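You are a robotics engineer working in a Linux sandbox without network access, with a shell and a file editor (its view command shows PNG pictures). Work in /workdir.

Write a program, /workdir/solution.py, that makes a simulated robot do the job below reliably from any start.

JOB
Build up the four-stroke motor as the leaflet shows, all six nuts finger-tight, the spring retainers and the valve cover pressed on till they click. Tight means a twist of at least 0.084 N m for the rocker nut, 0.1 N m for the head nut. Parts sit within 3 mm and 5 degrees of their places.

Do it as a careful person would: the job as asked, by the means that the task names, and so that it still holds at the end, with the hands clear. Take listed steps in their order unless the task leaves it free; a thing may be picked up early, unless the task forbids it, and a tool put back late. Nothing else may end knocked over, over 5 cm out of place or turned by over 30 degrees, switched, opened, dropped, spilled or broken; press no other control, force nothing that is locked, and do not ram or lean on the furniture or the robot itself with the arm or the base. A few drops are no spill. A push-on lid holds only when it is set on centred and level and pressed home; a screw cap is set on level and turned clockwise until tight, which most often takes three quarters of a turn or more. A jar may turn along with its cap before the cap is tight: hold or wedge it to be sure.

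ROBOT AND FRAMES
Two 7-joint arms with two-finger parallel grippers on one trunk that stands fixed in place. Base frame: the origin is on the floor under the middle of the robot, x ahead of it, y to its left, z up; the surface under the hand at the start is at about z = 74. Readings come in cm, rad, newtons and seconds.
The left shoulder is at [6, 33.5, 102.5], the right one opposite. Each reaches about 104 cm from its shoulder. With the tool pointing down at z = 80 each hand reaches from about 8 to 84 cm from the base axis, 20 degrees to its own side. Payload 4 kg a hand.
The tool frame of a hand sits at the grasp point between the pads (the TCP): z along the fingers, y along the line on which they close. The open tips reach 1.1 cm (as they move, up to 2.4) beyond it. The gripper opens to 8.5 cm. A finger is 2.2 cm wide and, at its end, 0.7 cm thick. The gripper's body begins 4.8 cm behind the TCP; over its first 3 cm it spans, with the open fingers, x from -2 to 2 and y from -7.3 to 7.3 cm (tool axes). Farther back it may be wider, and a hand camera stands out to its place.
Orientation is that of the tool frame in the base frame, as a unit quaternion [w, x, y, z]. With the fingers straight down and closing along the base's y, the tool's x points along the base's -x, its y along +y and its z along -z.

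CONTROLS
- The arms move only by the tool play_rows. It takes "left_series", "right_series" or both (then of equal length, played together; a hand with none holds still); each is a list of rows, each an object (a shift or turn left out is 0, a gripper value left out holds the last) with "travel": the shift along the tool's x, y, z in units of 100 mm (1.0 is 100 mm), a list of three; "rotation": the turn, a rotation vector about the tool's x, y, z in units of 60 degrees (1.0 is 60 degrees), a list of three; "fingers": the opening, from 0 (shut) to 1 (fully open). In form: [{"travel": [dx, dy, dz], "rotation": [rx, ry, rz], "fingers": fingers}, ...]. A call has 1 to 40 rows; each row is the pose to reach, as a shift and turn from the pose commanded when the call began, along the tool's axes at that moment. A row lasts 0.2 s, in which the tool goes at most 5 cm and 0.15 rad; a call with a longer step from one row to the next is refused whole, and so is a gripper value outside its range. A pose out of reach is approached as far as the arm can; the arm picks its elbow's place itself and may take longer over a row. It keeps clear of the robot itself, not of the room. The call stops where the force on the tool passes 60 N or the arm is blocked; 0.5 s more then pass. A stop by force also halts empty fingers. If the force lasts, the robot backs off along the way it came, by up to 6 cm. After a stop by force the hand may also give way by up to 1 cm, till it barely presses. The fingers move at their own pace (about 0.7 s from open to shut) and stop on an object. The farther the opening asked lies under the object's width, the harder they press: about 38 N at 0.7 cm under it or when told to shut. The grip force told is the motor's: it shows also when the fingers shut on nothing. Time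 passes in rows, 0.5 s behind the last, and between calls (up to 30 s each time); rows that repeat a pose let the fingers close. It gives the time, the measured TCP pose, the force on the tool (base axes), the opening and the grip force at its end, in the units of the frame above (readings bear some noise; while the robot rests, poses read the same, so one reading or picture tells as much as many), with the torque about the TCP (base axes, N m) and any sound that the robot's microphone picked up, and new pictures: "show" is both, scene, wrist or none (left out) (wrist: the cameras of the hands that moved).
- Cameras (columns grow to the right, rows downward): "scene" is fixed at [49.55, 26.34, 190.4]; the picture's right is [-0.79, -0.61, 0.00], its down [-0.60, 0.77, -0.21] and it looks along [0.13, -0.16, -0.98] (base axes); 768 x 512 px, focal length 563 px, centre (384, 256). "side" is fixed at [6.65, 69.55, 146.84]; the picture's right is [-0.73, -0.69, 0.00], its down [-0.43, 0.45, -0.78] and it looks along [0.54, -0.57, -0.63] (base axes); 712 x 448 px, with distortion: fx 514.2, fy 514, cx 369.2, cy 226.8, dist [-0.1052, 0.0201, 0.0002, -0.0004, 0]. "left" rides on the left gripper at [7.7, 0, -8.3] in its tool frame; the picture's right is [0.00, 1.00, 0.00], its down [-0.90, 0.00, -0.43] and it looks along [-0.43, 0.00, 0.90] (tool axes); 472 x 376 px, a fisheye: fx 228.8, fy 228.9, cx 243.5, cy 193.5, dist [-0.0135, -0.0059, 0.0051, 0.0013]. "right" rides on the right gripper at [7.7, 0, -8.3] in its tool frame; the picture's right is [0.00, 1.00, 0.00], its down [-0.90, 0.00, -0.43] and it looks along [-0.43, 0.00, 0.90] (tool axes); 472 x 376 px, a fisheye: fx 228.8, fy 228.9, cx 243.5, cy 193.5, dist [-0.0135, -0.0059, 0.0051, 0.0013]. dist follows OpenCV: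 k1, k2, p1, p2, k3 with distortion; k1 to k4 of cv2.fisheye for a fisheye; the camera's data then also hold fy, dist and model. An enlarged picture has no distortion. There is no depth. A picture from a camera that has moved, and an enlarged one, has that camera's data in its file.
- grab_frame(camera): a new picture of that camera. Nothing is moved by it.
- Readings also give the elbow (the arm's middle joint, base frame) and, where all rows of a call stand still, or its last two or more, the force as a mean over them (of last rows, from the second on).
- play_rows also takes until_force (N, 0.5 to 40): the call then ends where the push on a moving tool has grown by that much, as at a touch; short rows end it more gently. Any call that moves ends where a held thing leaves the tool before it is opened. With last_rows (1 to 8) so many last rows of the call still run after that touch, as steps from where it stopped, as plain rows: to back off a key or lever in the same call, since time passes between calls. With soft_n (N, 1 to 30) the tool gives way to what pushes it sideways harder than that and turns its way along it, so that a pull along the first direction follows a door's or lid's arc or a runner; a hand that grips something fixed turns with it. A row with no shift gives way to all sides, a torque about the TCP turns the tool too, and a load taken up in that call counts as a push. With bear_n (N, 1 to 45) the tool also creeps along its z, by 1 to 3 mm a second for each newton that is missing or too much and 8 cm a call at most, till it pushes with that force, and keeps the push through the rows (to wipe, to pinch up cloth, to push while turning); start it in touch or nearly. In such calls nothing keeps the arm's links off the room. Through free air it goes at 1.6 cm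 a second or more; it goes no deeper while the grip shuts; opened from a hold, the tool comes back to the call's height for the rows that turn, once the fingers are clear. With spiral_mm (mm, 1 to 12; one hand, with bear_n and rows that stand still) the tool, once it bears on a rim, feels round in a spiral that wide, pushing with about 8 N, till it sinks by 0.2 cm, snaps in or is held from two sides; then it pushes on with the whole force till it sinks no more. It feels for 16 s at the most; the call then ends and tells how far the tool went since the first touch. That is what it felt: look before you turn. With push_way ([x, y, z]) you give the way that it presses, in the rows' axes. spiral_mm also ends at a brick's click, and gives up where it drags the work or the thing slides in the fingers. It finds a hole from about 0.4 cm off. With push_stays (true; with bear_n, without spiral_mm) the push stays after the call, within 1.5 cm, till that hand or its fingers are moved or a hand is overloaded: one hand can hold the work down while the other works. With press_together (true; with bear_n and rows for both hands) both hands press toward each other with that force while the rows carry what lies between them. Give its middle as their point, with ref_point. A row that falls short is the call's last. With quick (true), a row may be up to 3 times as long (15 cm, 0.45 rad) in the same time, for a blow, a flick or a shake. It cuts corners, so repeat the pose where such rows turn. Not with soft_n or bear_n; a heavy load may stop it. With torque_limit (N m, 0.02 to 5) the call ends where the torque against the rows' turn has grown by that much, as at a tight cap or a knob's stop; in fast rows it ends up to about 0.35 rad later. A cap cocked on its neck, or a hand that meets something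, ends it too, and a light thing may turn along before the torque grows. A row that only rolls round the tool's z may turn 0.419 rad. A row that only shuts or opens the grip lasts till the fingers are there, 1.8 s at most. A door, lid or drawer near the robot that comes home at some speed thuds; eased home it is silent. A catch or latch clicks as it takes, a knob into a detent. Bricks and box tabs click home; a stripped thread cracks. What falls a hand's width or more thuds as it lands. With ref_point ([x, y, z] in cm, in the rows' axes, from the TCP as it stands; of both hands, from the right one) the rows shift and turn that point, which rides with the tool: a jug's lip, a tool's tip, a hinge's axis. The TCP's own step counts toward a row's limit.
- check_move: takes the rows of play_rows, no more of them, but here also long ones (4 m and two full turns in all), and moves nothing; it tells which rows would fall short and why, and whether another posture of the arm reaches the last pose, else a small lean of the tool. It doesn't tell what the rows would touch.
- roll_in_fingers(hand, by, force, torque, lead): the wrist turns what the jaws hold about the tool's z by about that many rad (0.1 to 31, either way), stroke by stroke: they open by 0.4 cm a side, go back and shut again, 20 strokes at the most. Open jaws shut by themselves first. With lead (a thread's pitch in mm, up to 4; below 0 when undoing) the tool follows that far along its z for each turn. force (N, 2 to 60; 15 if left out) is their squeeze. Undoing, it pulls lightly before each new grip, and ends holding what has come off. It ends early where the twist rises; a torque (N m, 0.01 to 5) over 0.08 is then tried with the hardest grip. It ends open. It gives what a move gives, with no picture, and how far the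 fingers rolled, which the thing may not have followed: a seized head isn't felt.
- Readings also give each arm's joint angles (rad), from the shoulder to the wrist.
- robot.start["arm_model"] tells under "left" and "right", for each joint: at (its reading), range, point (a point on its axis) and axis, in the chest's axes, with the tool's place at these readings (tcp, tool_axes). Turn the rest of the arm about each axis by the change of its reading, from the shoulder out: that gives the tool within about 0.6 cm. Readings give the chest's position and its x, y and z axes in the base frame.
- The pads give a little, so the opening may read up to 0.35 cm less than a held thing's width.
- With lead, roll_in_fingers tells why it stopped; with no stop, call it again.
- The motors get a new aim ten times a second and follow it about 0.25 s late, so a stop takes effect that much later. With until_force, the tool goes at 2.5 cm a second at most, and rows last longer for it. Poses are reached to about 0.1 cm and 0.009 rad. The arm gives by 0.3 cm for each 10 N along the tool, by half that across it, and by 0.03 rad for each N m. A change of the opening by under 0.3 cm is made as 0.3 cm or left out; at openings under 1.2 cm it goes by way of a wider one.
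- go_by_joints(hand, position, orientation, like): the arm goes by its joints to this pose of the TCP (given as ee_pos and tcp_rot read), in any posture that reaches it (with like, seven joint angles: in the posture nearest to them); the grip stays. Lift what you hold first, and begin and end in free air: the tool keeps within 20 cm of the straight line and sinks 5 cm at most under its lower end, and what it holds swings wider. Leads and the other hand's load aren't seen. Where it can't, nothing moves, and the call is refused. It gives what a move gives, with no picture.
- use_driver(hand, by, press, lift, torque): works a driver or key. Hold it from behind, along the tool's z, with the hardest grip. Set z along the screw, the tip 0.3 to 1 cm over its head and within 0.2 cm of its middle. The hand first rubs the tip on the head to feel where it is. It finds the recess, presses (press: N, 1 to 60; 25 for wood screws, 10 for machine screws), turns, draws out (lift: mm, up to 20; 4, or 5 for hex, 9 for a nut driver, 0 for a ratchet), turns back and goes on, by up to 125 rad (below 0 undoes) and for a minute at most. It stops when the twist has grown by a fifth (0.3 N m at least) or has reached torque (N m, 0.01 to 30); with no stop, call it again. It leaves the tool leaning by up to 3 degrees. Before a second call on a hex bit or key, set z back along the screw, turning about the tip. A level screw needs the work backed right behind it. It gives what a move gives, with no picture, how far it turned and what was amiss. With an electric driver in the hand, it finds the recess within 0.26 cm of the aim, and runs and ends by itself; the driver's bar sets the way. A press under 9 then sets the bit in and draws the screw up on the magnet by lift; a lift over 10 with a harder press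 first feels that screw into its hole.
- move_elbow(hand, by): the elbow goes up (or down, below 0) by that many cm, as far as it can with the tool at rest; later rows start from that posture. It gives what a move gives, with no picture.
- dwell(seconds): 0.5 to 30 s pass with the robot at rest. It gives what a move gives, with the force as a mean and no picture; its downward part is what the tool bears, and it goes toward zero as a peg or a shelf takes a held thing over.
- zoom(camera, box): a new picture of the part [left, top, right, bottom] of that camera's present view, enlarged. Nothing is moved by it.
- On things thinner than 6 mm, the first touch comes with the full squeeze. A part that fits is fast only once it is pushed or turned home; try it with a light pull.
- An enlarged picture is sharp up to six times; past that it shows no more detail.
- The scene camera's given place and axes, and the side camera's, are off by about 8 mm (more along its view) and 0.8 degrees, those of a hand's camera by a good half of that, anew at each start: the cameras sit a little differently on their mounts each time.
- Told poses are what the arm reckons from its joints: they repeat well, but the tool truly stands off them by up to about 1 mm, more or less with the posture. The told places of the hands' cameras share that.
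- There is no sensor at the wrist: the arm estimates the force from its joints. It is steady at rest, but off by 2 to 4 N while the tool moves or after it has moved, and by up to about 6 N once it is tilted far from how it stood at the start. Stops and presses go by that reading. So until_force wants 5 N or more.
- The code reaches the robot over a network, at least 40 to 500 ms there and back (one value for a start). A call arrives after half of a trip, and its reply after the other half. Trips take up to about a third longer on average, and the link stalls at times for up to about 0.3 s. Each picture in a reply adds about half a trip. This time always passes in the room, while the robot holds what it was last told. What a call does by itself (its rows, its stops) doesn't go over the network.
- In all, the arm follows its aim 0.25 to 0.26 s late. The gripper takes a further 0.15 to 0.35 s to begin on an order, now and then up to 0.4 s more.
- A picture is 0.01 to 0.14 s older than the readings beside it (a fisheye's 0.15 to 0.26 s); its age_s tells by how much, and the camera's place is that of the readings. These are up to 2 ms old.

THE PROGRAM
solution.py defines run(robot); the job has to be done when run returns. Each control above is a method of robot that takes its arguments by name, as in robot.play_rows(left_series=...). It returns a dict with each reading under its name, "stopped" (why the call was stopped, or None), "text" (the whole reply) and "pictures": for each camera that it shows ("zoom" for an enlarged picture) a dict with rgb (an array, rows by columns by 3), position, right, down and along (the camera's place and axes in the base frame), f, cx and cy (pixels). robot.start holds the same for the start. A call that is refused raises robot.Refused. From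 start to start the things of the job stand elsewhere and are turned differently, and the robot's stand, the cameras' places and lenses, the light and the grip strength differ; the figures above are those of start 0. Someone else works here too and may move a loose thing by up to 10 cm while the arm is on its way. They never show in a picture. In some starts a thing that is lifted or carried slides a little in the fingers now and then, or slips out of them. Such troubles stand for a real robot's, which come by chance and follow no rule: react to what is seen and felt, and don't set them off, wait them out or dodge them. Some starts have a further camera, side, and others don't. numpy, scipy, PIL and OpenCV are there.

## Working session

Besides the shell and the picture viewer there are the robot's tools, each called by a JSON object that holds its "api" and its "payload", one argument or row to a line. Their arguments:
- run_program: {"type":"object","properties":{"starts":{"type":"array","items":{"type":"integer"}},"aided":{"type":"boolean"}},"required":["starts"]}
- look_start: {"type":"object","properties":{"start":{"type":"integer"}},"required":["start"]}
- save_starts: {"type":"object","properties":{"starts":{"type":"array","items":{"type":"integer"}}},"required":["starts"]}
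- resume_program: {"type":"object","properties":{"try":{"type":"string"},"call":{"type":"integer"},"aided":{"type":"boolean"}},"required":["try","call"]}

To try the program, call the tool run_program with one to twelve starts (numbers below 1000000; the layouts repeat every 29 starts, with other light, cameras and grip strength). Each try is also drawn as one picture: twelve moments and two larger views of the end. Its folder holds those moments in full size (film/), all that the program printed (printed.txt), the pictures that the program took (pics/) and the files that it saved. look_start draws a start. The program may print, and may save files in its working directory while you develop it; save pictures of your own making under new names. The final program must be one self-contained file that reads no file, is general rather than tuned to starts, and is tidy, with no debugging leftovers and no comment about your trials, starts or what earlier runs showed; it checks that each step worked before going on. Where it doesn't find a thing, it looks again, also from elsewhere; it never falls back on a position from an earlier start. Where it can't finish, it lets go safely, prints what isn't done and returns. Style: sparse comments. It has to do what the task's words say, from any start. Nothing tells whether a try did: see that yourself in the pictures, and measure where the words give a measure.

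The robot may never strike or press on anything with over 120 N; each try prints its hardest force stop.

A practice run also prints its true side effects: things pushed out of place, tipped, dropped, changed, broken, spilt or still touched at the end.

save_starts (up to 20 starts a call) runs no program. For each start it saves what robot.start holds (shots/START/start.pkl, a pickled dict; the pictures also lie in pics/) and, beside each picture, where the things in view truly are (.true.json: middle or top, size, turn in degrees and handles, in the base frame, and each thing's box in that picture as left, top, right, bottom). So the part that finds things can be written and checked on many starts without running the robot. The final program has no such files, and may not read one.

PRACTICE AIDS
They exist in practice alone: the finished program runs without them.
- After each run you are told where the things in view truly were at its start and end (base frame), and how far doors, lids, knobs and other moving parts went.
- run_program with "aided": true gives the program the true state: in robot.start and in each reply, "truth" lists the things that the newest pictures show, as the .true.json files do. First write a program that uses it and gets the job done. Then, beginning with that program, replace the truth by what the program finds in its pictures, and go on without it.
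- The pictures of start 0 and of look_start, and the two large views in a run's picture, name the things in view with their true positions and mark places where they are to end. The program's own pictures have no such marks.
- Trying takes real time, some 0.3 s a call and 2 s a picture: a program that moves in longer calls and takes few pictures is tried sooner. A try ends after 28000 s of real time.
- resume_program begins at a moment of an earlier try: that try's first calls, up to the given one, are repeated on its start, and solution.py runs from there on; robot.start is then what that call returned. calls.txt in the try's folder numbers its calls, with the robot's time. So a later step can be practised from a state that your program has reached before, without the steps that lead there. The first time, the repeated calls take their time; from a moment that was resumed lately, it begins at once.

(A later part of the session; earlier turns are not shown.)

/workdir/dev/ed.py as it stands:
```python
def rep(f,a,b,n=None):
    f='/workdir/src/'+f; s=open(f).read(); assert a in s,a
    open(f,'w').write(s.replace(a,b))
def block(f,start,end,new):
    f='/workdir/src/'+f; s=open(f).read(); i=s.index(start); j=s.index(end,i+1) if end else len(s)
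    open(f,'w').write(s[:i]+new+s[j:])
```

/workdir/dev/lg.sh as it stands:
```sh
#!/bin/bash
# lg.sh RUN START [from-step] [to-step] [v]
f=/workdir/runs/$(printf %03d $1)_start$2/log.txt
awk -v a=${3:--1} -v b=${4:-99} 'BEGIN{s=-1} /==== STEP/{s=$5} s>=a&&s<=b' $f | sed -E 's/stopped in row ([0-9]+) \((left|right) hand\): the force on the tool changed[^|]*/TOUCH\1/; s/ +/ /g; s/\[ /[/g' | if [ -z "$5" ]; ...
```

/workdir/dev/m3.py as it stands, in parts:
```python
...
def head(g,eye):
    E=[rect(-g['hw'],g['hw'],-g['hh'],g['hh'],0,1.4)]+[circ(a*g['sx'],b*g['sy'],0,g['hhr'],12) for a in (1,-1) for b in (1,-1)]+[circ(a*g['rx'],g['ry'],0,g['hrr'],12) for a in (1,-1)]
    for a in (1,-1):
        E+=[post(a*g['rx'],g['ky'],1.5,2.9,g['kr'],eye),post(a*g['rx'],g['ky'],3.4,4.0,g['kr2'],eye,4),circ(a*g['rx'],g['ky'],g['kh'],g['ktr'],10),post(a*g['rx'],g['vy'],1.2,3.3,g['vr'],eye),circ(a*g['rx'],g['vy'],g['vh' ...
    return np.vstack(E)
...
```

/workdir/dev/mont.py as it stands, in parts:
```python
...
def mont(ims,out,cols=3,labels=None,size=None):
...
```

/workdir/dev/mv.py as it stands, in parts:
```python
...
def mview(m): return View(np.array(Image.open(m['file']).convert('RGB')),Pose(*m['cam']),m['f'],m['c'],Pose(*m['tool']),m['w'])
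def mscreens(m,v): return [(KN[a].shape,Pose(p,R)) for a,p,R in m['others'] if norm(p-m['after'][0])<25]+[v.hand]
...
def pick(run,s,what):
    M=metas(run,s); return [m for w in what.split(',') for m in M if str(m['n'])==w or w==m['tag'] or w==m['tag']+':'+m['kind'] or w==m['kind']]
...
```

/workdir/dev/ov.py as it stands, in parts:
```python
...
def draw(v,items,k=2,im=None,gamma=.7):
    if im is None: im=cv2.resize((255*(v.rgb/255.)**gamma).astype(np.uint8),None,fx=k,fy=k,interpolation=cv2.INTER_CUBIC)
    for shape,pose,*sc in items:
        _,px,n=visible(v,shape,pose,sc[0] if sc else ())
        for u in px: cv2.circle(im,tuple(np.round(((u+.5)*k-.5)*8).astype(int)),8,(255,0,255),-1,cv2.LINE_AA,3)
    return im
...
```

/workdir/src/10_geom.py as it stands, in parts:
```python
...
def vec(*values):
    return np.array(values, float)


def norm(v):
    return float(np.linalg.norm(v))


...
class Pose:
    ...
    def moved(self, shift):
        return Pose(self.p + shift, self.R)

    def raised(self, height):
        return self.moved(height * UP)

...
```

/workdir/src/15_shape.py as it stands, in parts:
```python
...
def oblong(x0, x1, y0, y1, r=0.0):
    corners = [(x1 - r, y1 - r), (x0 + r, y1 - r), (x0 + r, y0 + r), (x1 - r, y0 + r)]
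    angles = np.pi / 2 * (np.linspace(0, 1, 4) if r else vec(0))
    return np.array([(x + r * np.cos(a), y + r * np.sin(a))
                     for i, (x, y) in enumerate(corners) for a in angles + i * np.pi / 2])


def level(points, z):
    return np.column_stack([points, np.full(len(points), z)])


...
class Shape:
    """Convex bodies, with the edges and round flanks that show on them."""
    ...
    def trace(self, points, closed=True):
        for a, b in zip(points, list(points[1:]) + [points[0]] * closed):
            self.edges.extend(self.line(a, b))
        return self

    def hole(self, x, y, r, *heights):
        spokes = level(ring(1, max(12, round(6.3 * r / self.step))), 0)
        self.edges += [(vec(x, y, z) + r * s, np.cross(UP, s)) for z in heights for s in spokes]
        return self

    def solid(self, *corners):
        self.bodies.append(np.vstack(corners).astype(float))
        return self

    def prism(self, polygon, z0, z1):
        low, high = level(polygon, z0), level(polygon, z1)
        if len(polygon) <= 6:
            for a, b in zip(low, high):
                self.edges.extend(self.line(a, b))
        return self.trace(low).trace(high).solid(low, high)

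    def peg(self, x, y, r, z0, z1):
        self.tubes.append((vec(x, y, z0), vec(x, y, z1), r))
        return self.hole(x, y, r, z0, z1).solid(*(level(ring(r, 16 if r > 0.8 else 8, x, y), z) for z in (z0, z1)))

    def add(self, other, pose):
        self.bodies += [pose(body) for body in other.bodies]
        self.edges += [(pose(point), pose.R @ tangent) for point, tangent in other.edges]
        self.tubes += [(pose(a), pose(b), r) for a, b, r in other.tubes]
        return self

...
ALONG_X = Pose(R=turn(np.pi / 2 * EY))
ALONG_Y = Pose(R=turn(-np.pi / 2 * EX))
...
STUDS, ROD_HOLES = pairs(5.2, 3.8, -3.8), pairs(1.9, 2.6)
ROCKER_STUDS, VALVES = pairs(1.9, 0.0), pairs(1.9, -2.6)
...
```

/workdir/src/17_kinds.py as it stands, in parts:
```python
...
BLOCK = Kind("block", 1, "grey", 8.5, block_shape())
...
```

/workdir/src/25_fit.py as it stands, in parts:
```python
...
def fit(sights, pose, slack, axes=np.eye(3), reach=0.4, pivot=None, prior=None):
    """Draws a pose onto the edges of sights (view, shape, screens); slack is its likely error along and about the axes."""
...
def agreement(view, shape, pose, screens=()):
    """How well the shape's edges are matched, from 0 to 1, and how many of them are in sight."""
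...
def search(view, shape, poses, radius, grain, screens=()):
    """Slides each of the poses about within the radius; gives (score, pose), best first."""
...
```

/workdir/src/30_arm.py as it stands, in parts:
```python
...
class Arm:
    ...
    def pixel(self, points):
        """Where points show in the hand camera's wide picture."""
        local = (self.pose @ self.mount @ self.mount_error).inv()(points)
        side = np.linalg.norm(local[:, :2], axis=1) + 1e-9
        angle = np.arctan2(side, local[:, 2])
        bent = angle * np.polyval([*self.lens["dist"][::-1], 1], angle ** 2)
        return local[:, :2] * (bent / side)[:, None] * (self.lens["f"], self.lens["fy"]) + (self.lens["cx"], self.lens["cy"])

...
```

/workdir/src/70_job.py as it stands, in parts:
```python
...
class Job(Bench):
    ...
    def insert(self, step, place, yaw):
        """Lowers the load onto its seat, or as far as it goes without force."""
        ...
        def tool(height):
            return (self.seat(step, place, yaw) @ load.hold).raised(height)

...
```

View /workdir/v/a.png

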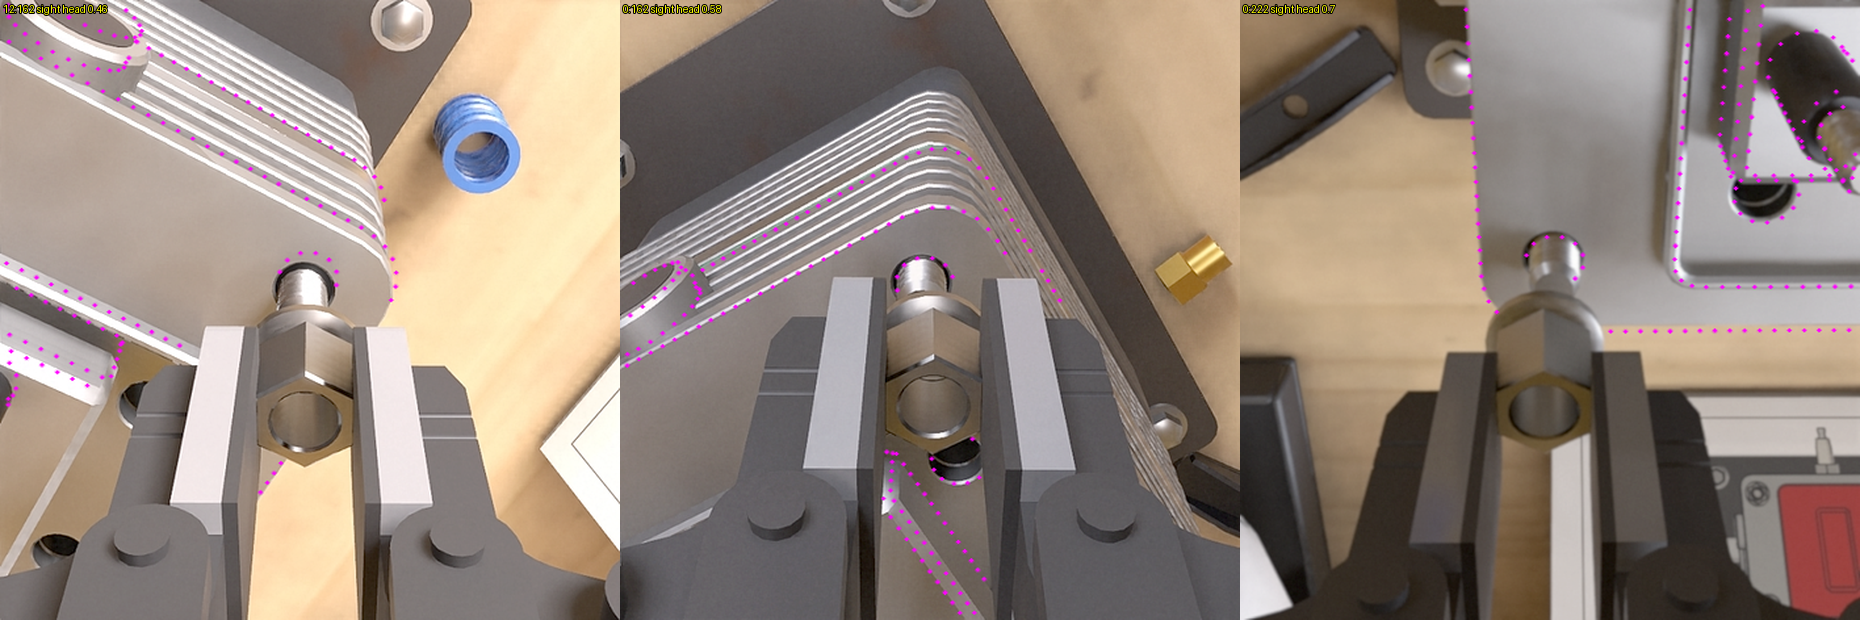

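```bash
cd /workdir && dev/lg.sh 22 12 0 1 | cut -c1-150; python dev/mv.py 22 12 sight:block,gasket,locate:head,gauge:head 4 470
```

```text
[109 105s] ==== STEP 0 gasket (0, 0) real 255
[109 105s] PLAN gasket [70.88 28.8 75.67] q0.93 left final cost 3.4 grip 2 slant 9 9 roll -0.1 -0.6 0.2s
[112 142s] sight block q 0.83 d(base) [0.04 -0.01 -0.05] d(tool) [0.04 0.01 0.05] r(tool) [-0. 0. 0.1] at [62.02 6.99 73.93]
[114 146s] locate gasket q (np.True_, np.float64(0.9)) d(base) [0. 0.04 -0.04] d(tool) [-0.01 -0.04 0.04] r(tool) [-0. 0. -0.] at [70.88 28.84 75.52]
[121 158s] gauge gasket q 0.79 d(base) [0.3 0.03 -0.14] d(tool) [0.27 -0.02 0.19] r(tool) [-0.2 -3.8 1. ] at [62.31 6.92 88.06]
[130 172s] sight block q 0.77 d(base) [-0.03 0.05 0.02] d(tool) [-0.02 -0.05 -0.02] r(tool) [-0. -0. 0.1] at [62. 7.04 73.95]
[131 172s] check gasket q 0.85 d(base) [0.07 -0.09 0.06] d(tool) [0.08 0.09 -0.04] r(tool) [-0.3 -0. 0.1] at [62.06 6.95 83.21]
[131 172s] ==== STEP 1 head (0, 0) real 352
[131 172s] PLAN head [43.96 23.24 77.75] q0.72 left final cost 1.0 grip 0 slant 0 0 roll 0.8 1.1 0.1s
[133 177s] sight block q 0.71 d(base) [0.05 0.05 -0.01] d(tool) [-0.05 -0.05 0.01] r(tool) [0. -0. 0.] at [62.04 7.09 73.94]
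[135 182s] locate head q (np.True_, np.float64(0.73)) d(base) [-0. 0.09 -0.02] d(tool) [-0.08 -0.05 0.02] r(tool) [-0. 0. 0.] at [45.38 24.28 73.97]
[142 195s] gauge head q 0.7 d(base) [-0.03 0.02 0.01] d(tool) [-0.02 0.03 -0.02] r(tool) [0. -0.4 0.3] at [61.93 7.08 88.19]
[151 210s] sight block q 0.62 d(base) [0.02 -0.03 -0.03] d(tool) [0.03 -0.02 0.03] r(tool) [-0. -0. 0.1] at [62.06 7.06 73.91]
[152 210s] check head q 0.75 d(base) [-0.03 0.1 0. ] d(tool) [-0.1 0.02 -0. ] r(tool) [-0.1 -0. -0.6] at [62.04 7.15 83.31]
[153 210s] locate head q (np.True_, np.float64(0.74)) d(base) [-0.02 0.12 -0.02] d(tool) [-0.12 0.02 0.02] r(tool) [-0. 0. -0.5] at [62.05 7.18 83.29]
```

View /workdir/v/a.png

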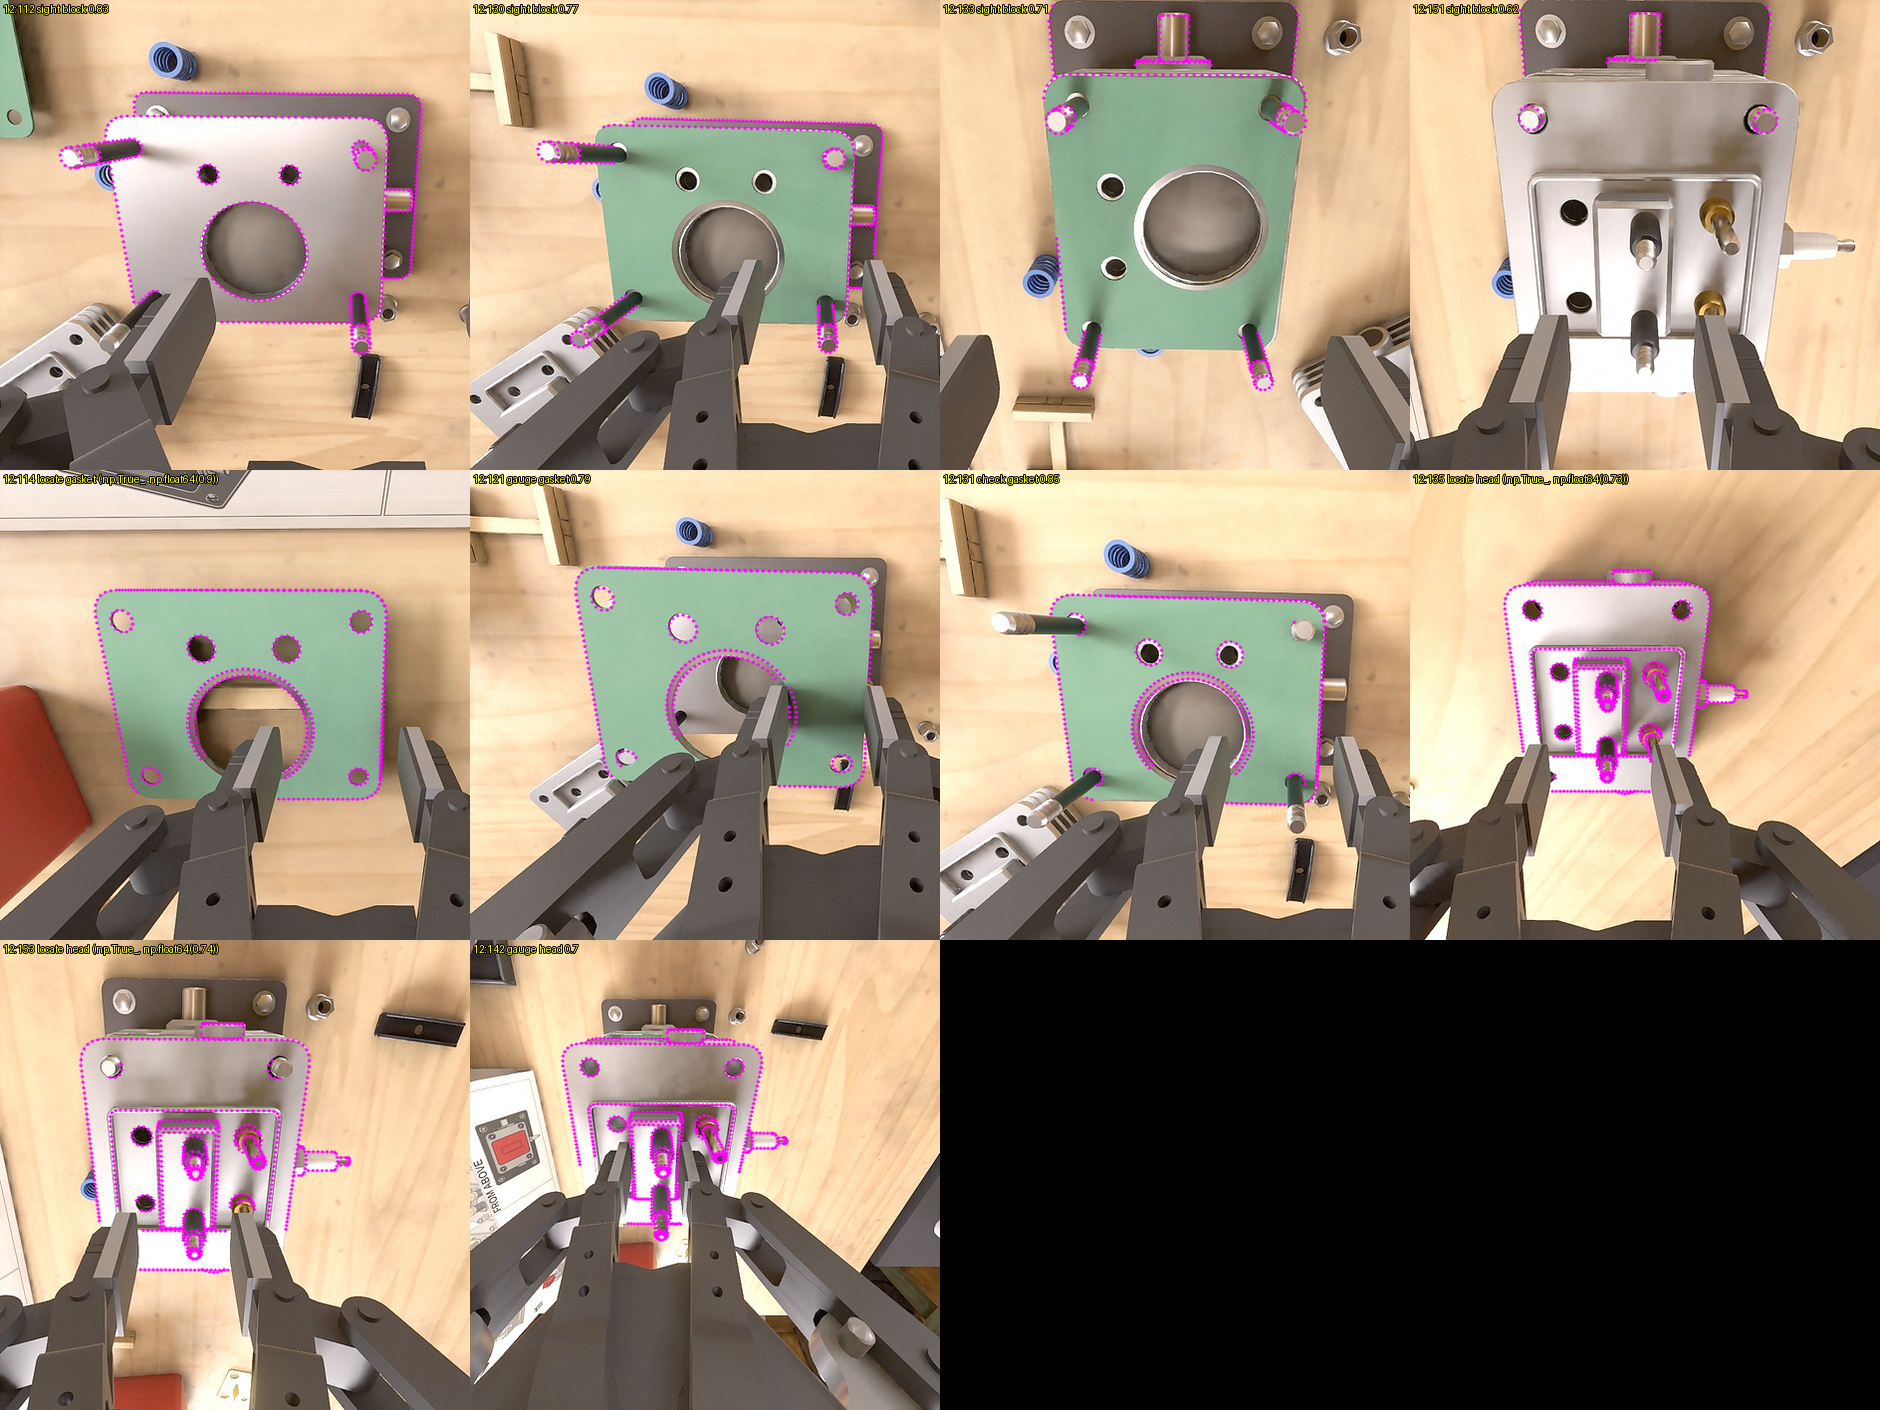

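```bash
cd /workdir && cat > /tmp/e.py <<'E'
import sys; sys.path.insert(0,'/workdir/dev')
from ed import *
block('15_shape.py','def head_shape():','def plate_shape','''def valve_gear_shape(step):
    """The inner part of the head."""
    shape = Shape(step).solid(*(level(oblong(-6.4, 6.4, -5.2, 5.2, 1.0), z) for z in (0, 3.0)))
    shape.prism(oblong(-2.7, 2.7, -1.1, 1.7), 3.0, 4.25).trace(level(oblong(-2.55, 2.55, -0.95, 1.55), 4.4))
    shape.trace(level(oblong(-3.33, 3.33, -4.0, 4.0, 0.4), 3.47))
    for wall in ((3.2, 3.5, -4.1, 4.1), (-3.5, -3.2, -4.1, 4.1), (-3.4, 3.4, 3.85, 4.15), (-3.4, 3.4, -4.15, -3.85)):
        shape.solid(level(oblong(*wall), 3.0), level(oblong(*wall), 3.47))
    for x, y in ROD_HOLES:
        shape.hole(x, y, 0.5, 3.0)
    for x, y in ROCKER_STUDS:
        shape.peg(x, y, 0.5, 4.4, 6.35).peg(x, y, 0.3, 6.35, 7.38).peg(x, y, 0.21, 7.38, 7.5)
    for x, y in VALVES:
        shape.peg(x, y, 0.6, 3.0, 3.7).peg(x, y, 0.3, 3.8, 6.35).peg(x, y, 0.21, 6.35, 6.45)
    return shape


def head_shape():
    shape, top = valve_gear_shape(0.25), oblong(-6.4, 6.4, -5.2, 5.2, 1.0)
    shape.trace(level(top, 3.0)).trace(level(top, 0))
    for x, y in STUDS:
        shape.hole(x, y, 0.47, 3.0)
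    plug = Shape(0.25).peg(0, 0, 0.8, -6.0, -5.2).peg(0, 0, 0.52, -7.8, -6.0).peg(0, 0, 0.2, -8.6, -7.8)
    ports = Shape(0.25).peg(0, 0, 1.0, 6.4, 7.0).peg(0, 0, 1.0, -7.0, -6.4)
    return shape.add(plug, ALONG_Y.raised(1.5)).add(ports, ALONG_X.moved(vec(0, -1.3, 1.5)))


def stud_ends_shape():
    """The block's studs where they stand out of the head."""
    shape = Shape(0.05)
    for x, y in STUDS:
        shape.hole(x, y, 0.47, 3.0).peg(x, y, 0.38, 3.0, 3.7).hole(x, y, 0.29, 3.9)
    return shape


''')
E
python /tmp/e.py; cat > dev/t13.py <<'E'
from mv import *
S=stud_ends_shape(); o=[]; L=[]
for s,w in ((12,'162'),(0,'162'),(0,'222'),(0,'211'),(0,'248')):
    m=pick(22,s,w)[0]; v=mview(m); P=Pose(*m['before']); sc=[x for x in mscreens(m,v) if x[0] is not BLOCK.shape]
    place=min(STUDS,key=lambda p:norm((P(vec(*p,3))-v.tool.p)[:2])); spot=vec(*place,3.5)
    one=Shape(0.05).hole(0,0,.47,3.0).peg(0,0,.38,3.0,3.7).hole(0,0,.29,3.9); Q=P@Pose((*place,0))
    r=search(v,one,[Q],.4,.03,sc)
    if not r: continue
    F=fit([(v,one,sc)],r[0][1],vec(.1,.1,.03,0,0,0),reach=.1)
    print(s,w,Q.p,r[0][0],r[0][1].p,F.p,agreement(v,one,F,sc))
    u=v.pixel(P(spot)).astype(int)*4; h=300
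    for it in ([],[(one,F,sc)]): o.append(draw(v,it,k=4)[u[1]-h:u[1]+h,u[0]-h:u[0]+h])
mont(o,'v/a.png',4,size=400)
E
python dev/t13.py
```

```text
12 162 [65.81 12.4  83.29] 0.5027086734771729 [65.86 12.23 83.29] [65.86 12.23 83.29] (0.7458245704321461, 92)
0 162 [65.82 12.13 83.36] 0.5650496482849121 [65.79 12.12 83.36] [65.77 12.13 83.36] (0.7289481609615027, 88)
0 222 [65.86  1.76 83.33] 0.4576714038848877 [65.49  1.84 83.33] [65.5   1.81 83.33] (0.5313086339126213, 171)
```

View /workdir/v/a.png

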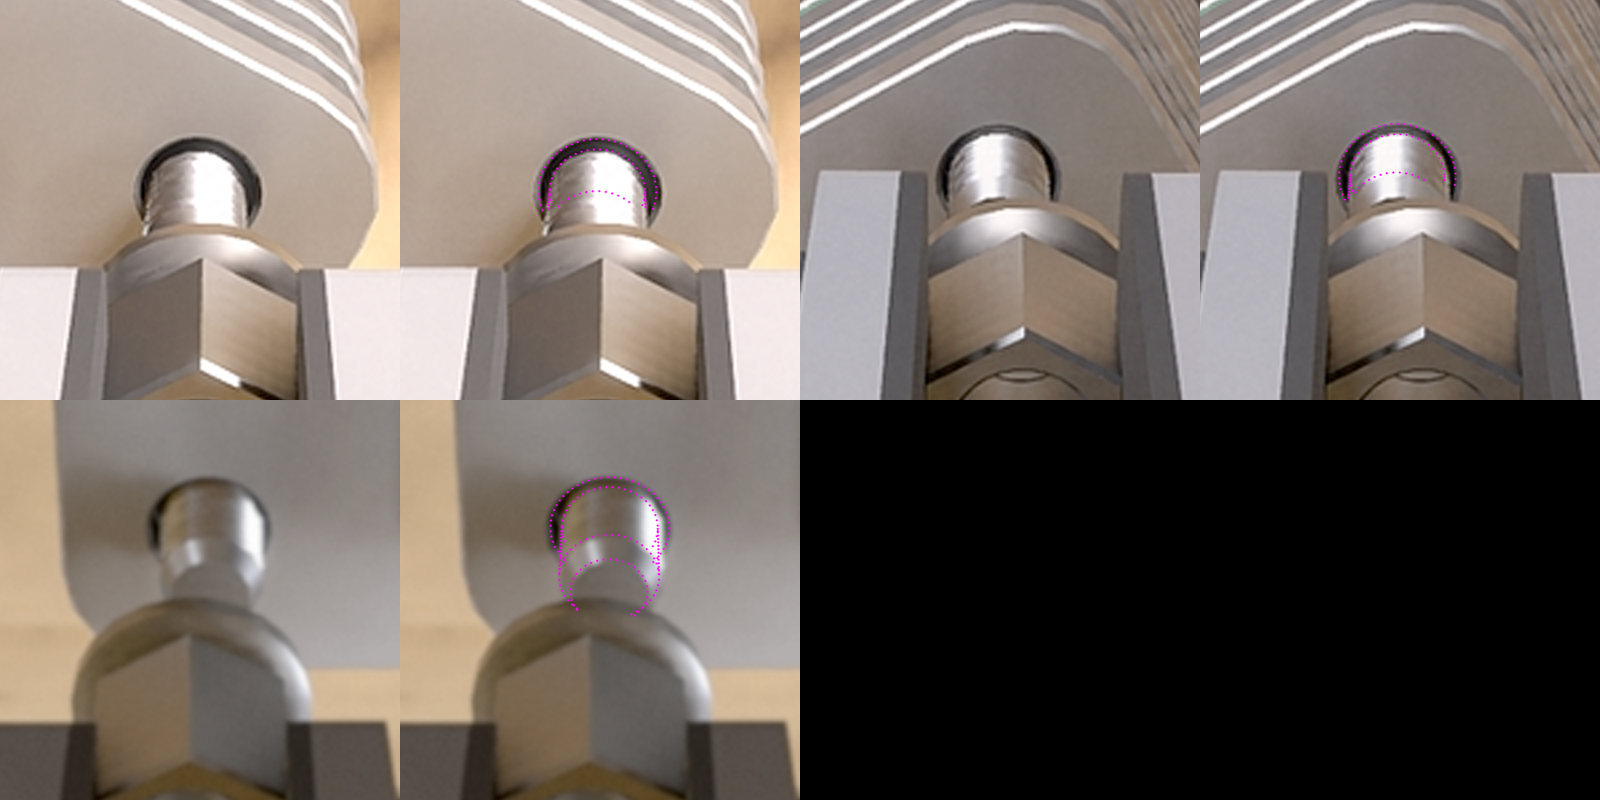

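```bash
cd /workdir && dev/lg.sh 22 0 4 4 v | head -12 | cut -c1-260;  dev/lg.sh 22 12 2 2 v | sed -n '25,28p' | cut -c1-170; grep -h -m1 "TOUCH\|force on the tool changed" runs/022_start12/log.txt | cut -c1-400
```

```text
[249 485s] ==== STEP 4 head nut (-5.2, -3.8) real 980
[249 485s] PLAN head nut [69.28 -31.28 74.8 ] q0.63 right final cost 1.6 grip 0 slant 0 0 roll 1.6 -1.4 0.3s
[250 492s] . r 22 g2.4 [69.24 -31.24 79.59] F [-0.8 -0.8 0.8] M-0.02 w 2.32 0.0 q7 -1.4 
[251 492s] locate head nut q (np.True_, np.float64(0.62)) d(base) [0.06 -0.22 -0. ] d(tool) [0.22 -0.05 0. ] r(tool) [0. 0. 0.6] at [69.34 -31.5 73.99]
[252 493s] . r 2 [69.42 -31.56 79.67] F [0.1 0.1 1.9] M-0.01 w 2.32 0.1 q7 -1.4 
[253 494s] . r 2 [69.31 -31.45 78.93] F [-1.5 0. 1.8] M-0.04 w 2.32 0.1 q7 -1.4 
[254 496s] . r 6 {'until_force': 8} [69.36 -31.52 77.11] F [-1.7 -0.1 0.6] M0.05 w 2.32 0.0 q7 -1.4 
[255 497s] . r 1 g1.0 [69.35 -31.53 77.21] F [-1. -0.4 0.8] M0.04 w 1.32 19.0 q7 -1.4 
[256 498s] . r 4 [69.34 -31.59 78.66] F [0.7 0.3 0.6] M-0.20 w 1.32 18.8 q7 -1.4 
[257 502s] . r 39 [56.01 -20.36 93.48] F [-1.1 -0.6 1.1] M-0.01 w 1.04 0.1 q7 -0.8 heard: thud | stopped in row 16 (right hand): the held thing left the tool; the commanded pose is now the measured one
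[257 502s] Traceback (most recent call last):
 File "solution.py", line 1593, in run
[176 264s] . l 2 [65.82 12.32 90.08] F [-0.6 1.3 -2.1] M0.15 w 1.27 19.7 q7 -2.0 
[177 266s] . l 1 g2.0 [65.88 12.18 90.23] F [1. -1.2 -0.1] M0.00 w 2.04 0.0 q7 -2.0 
[177 266s] Traceback (most recent call last):
 File "solution.py", line 1593, in run
[166 240s]    . l 6 {'until_force': 6}  [65.85 12.42 90.43] F [-0.8 -1.   1.2] M-0.06 w 1.27 19.5 q7 -2.4 stopped in row 6 (left hand): the force on the tool changed by as much as was asked; the commanded pose now lies on the row's line, as far along as the tool got
```

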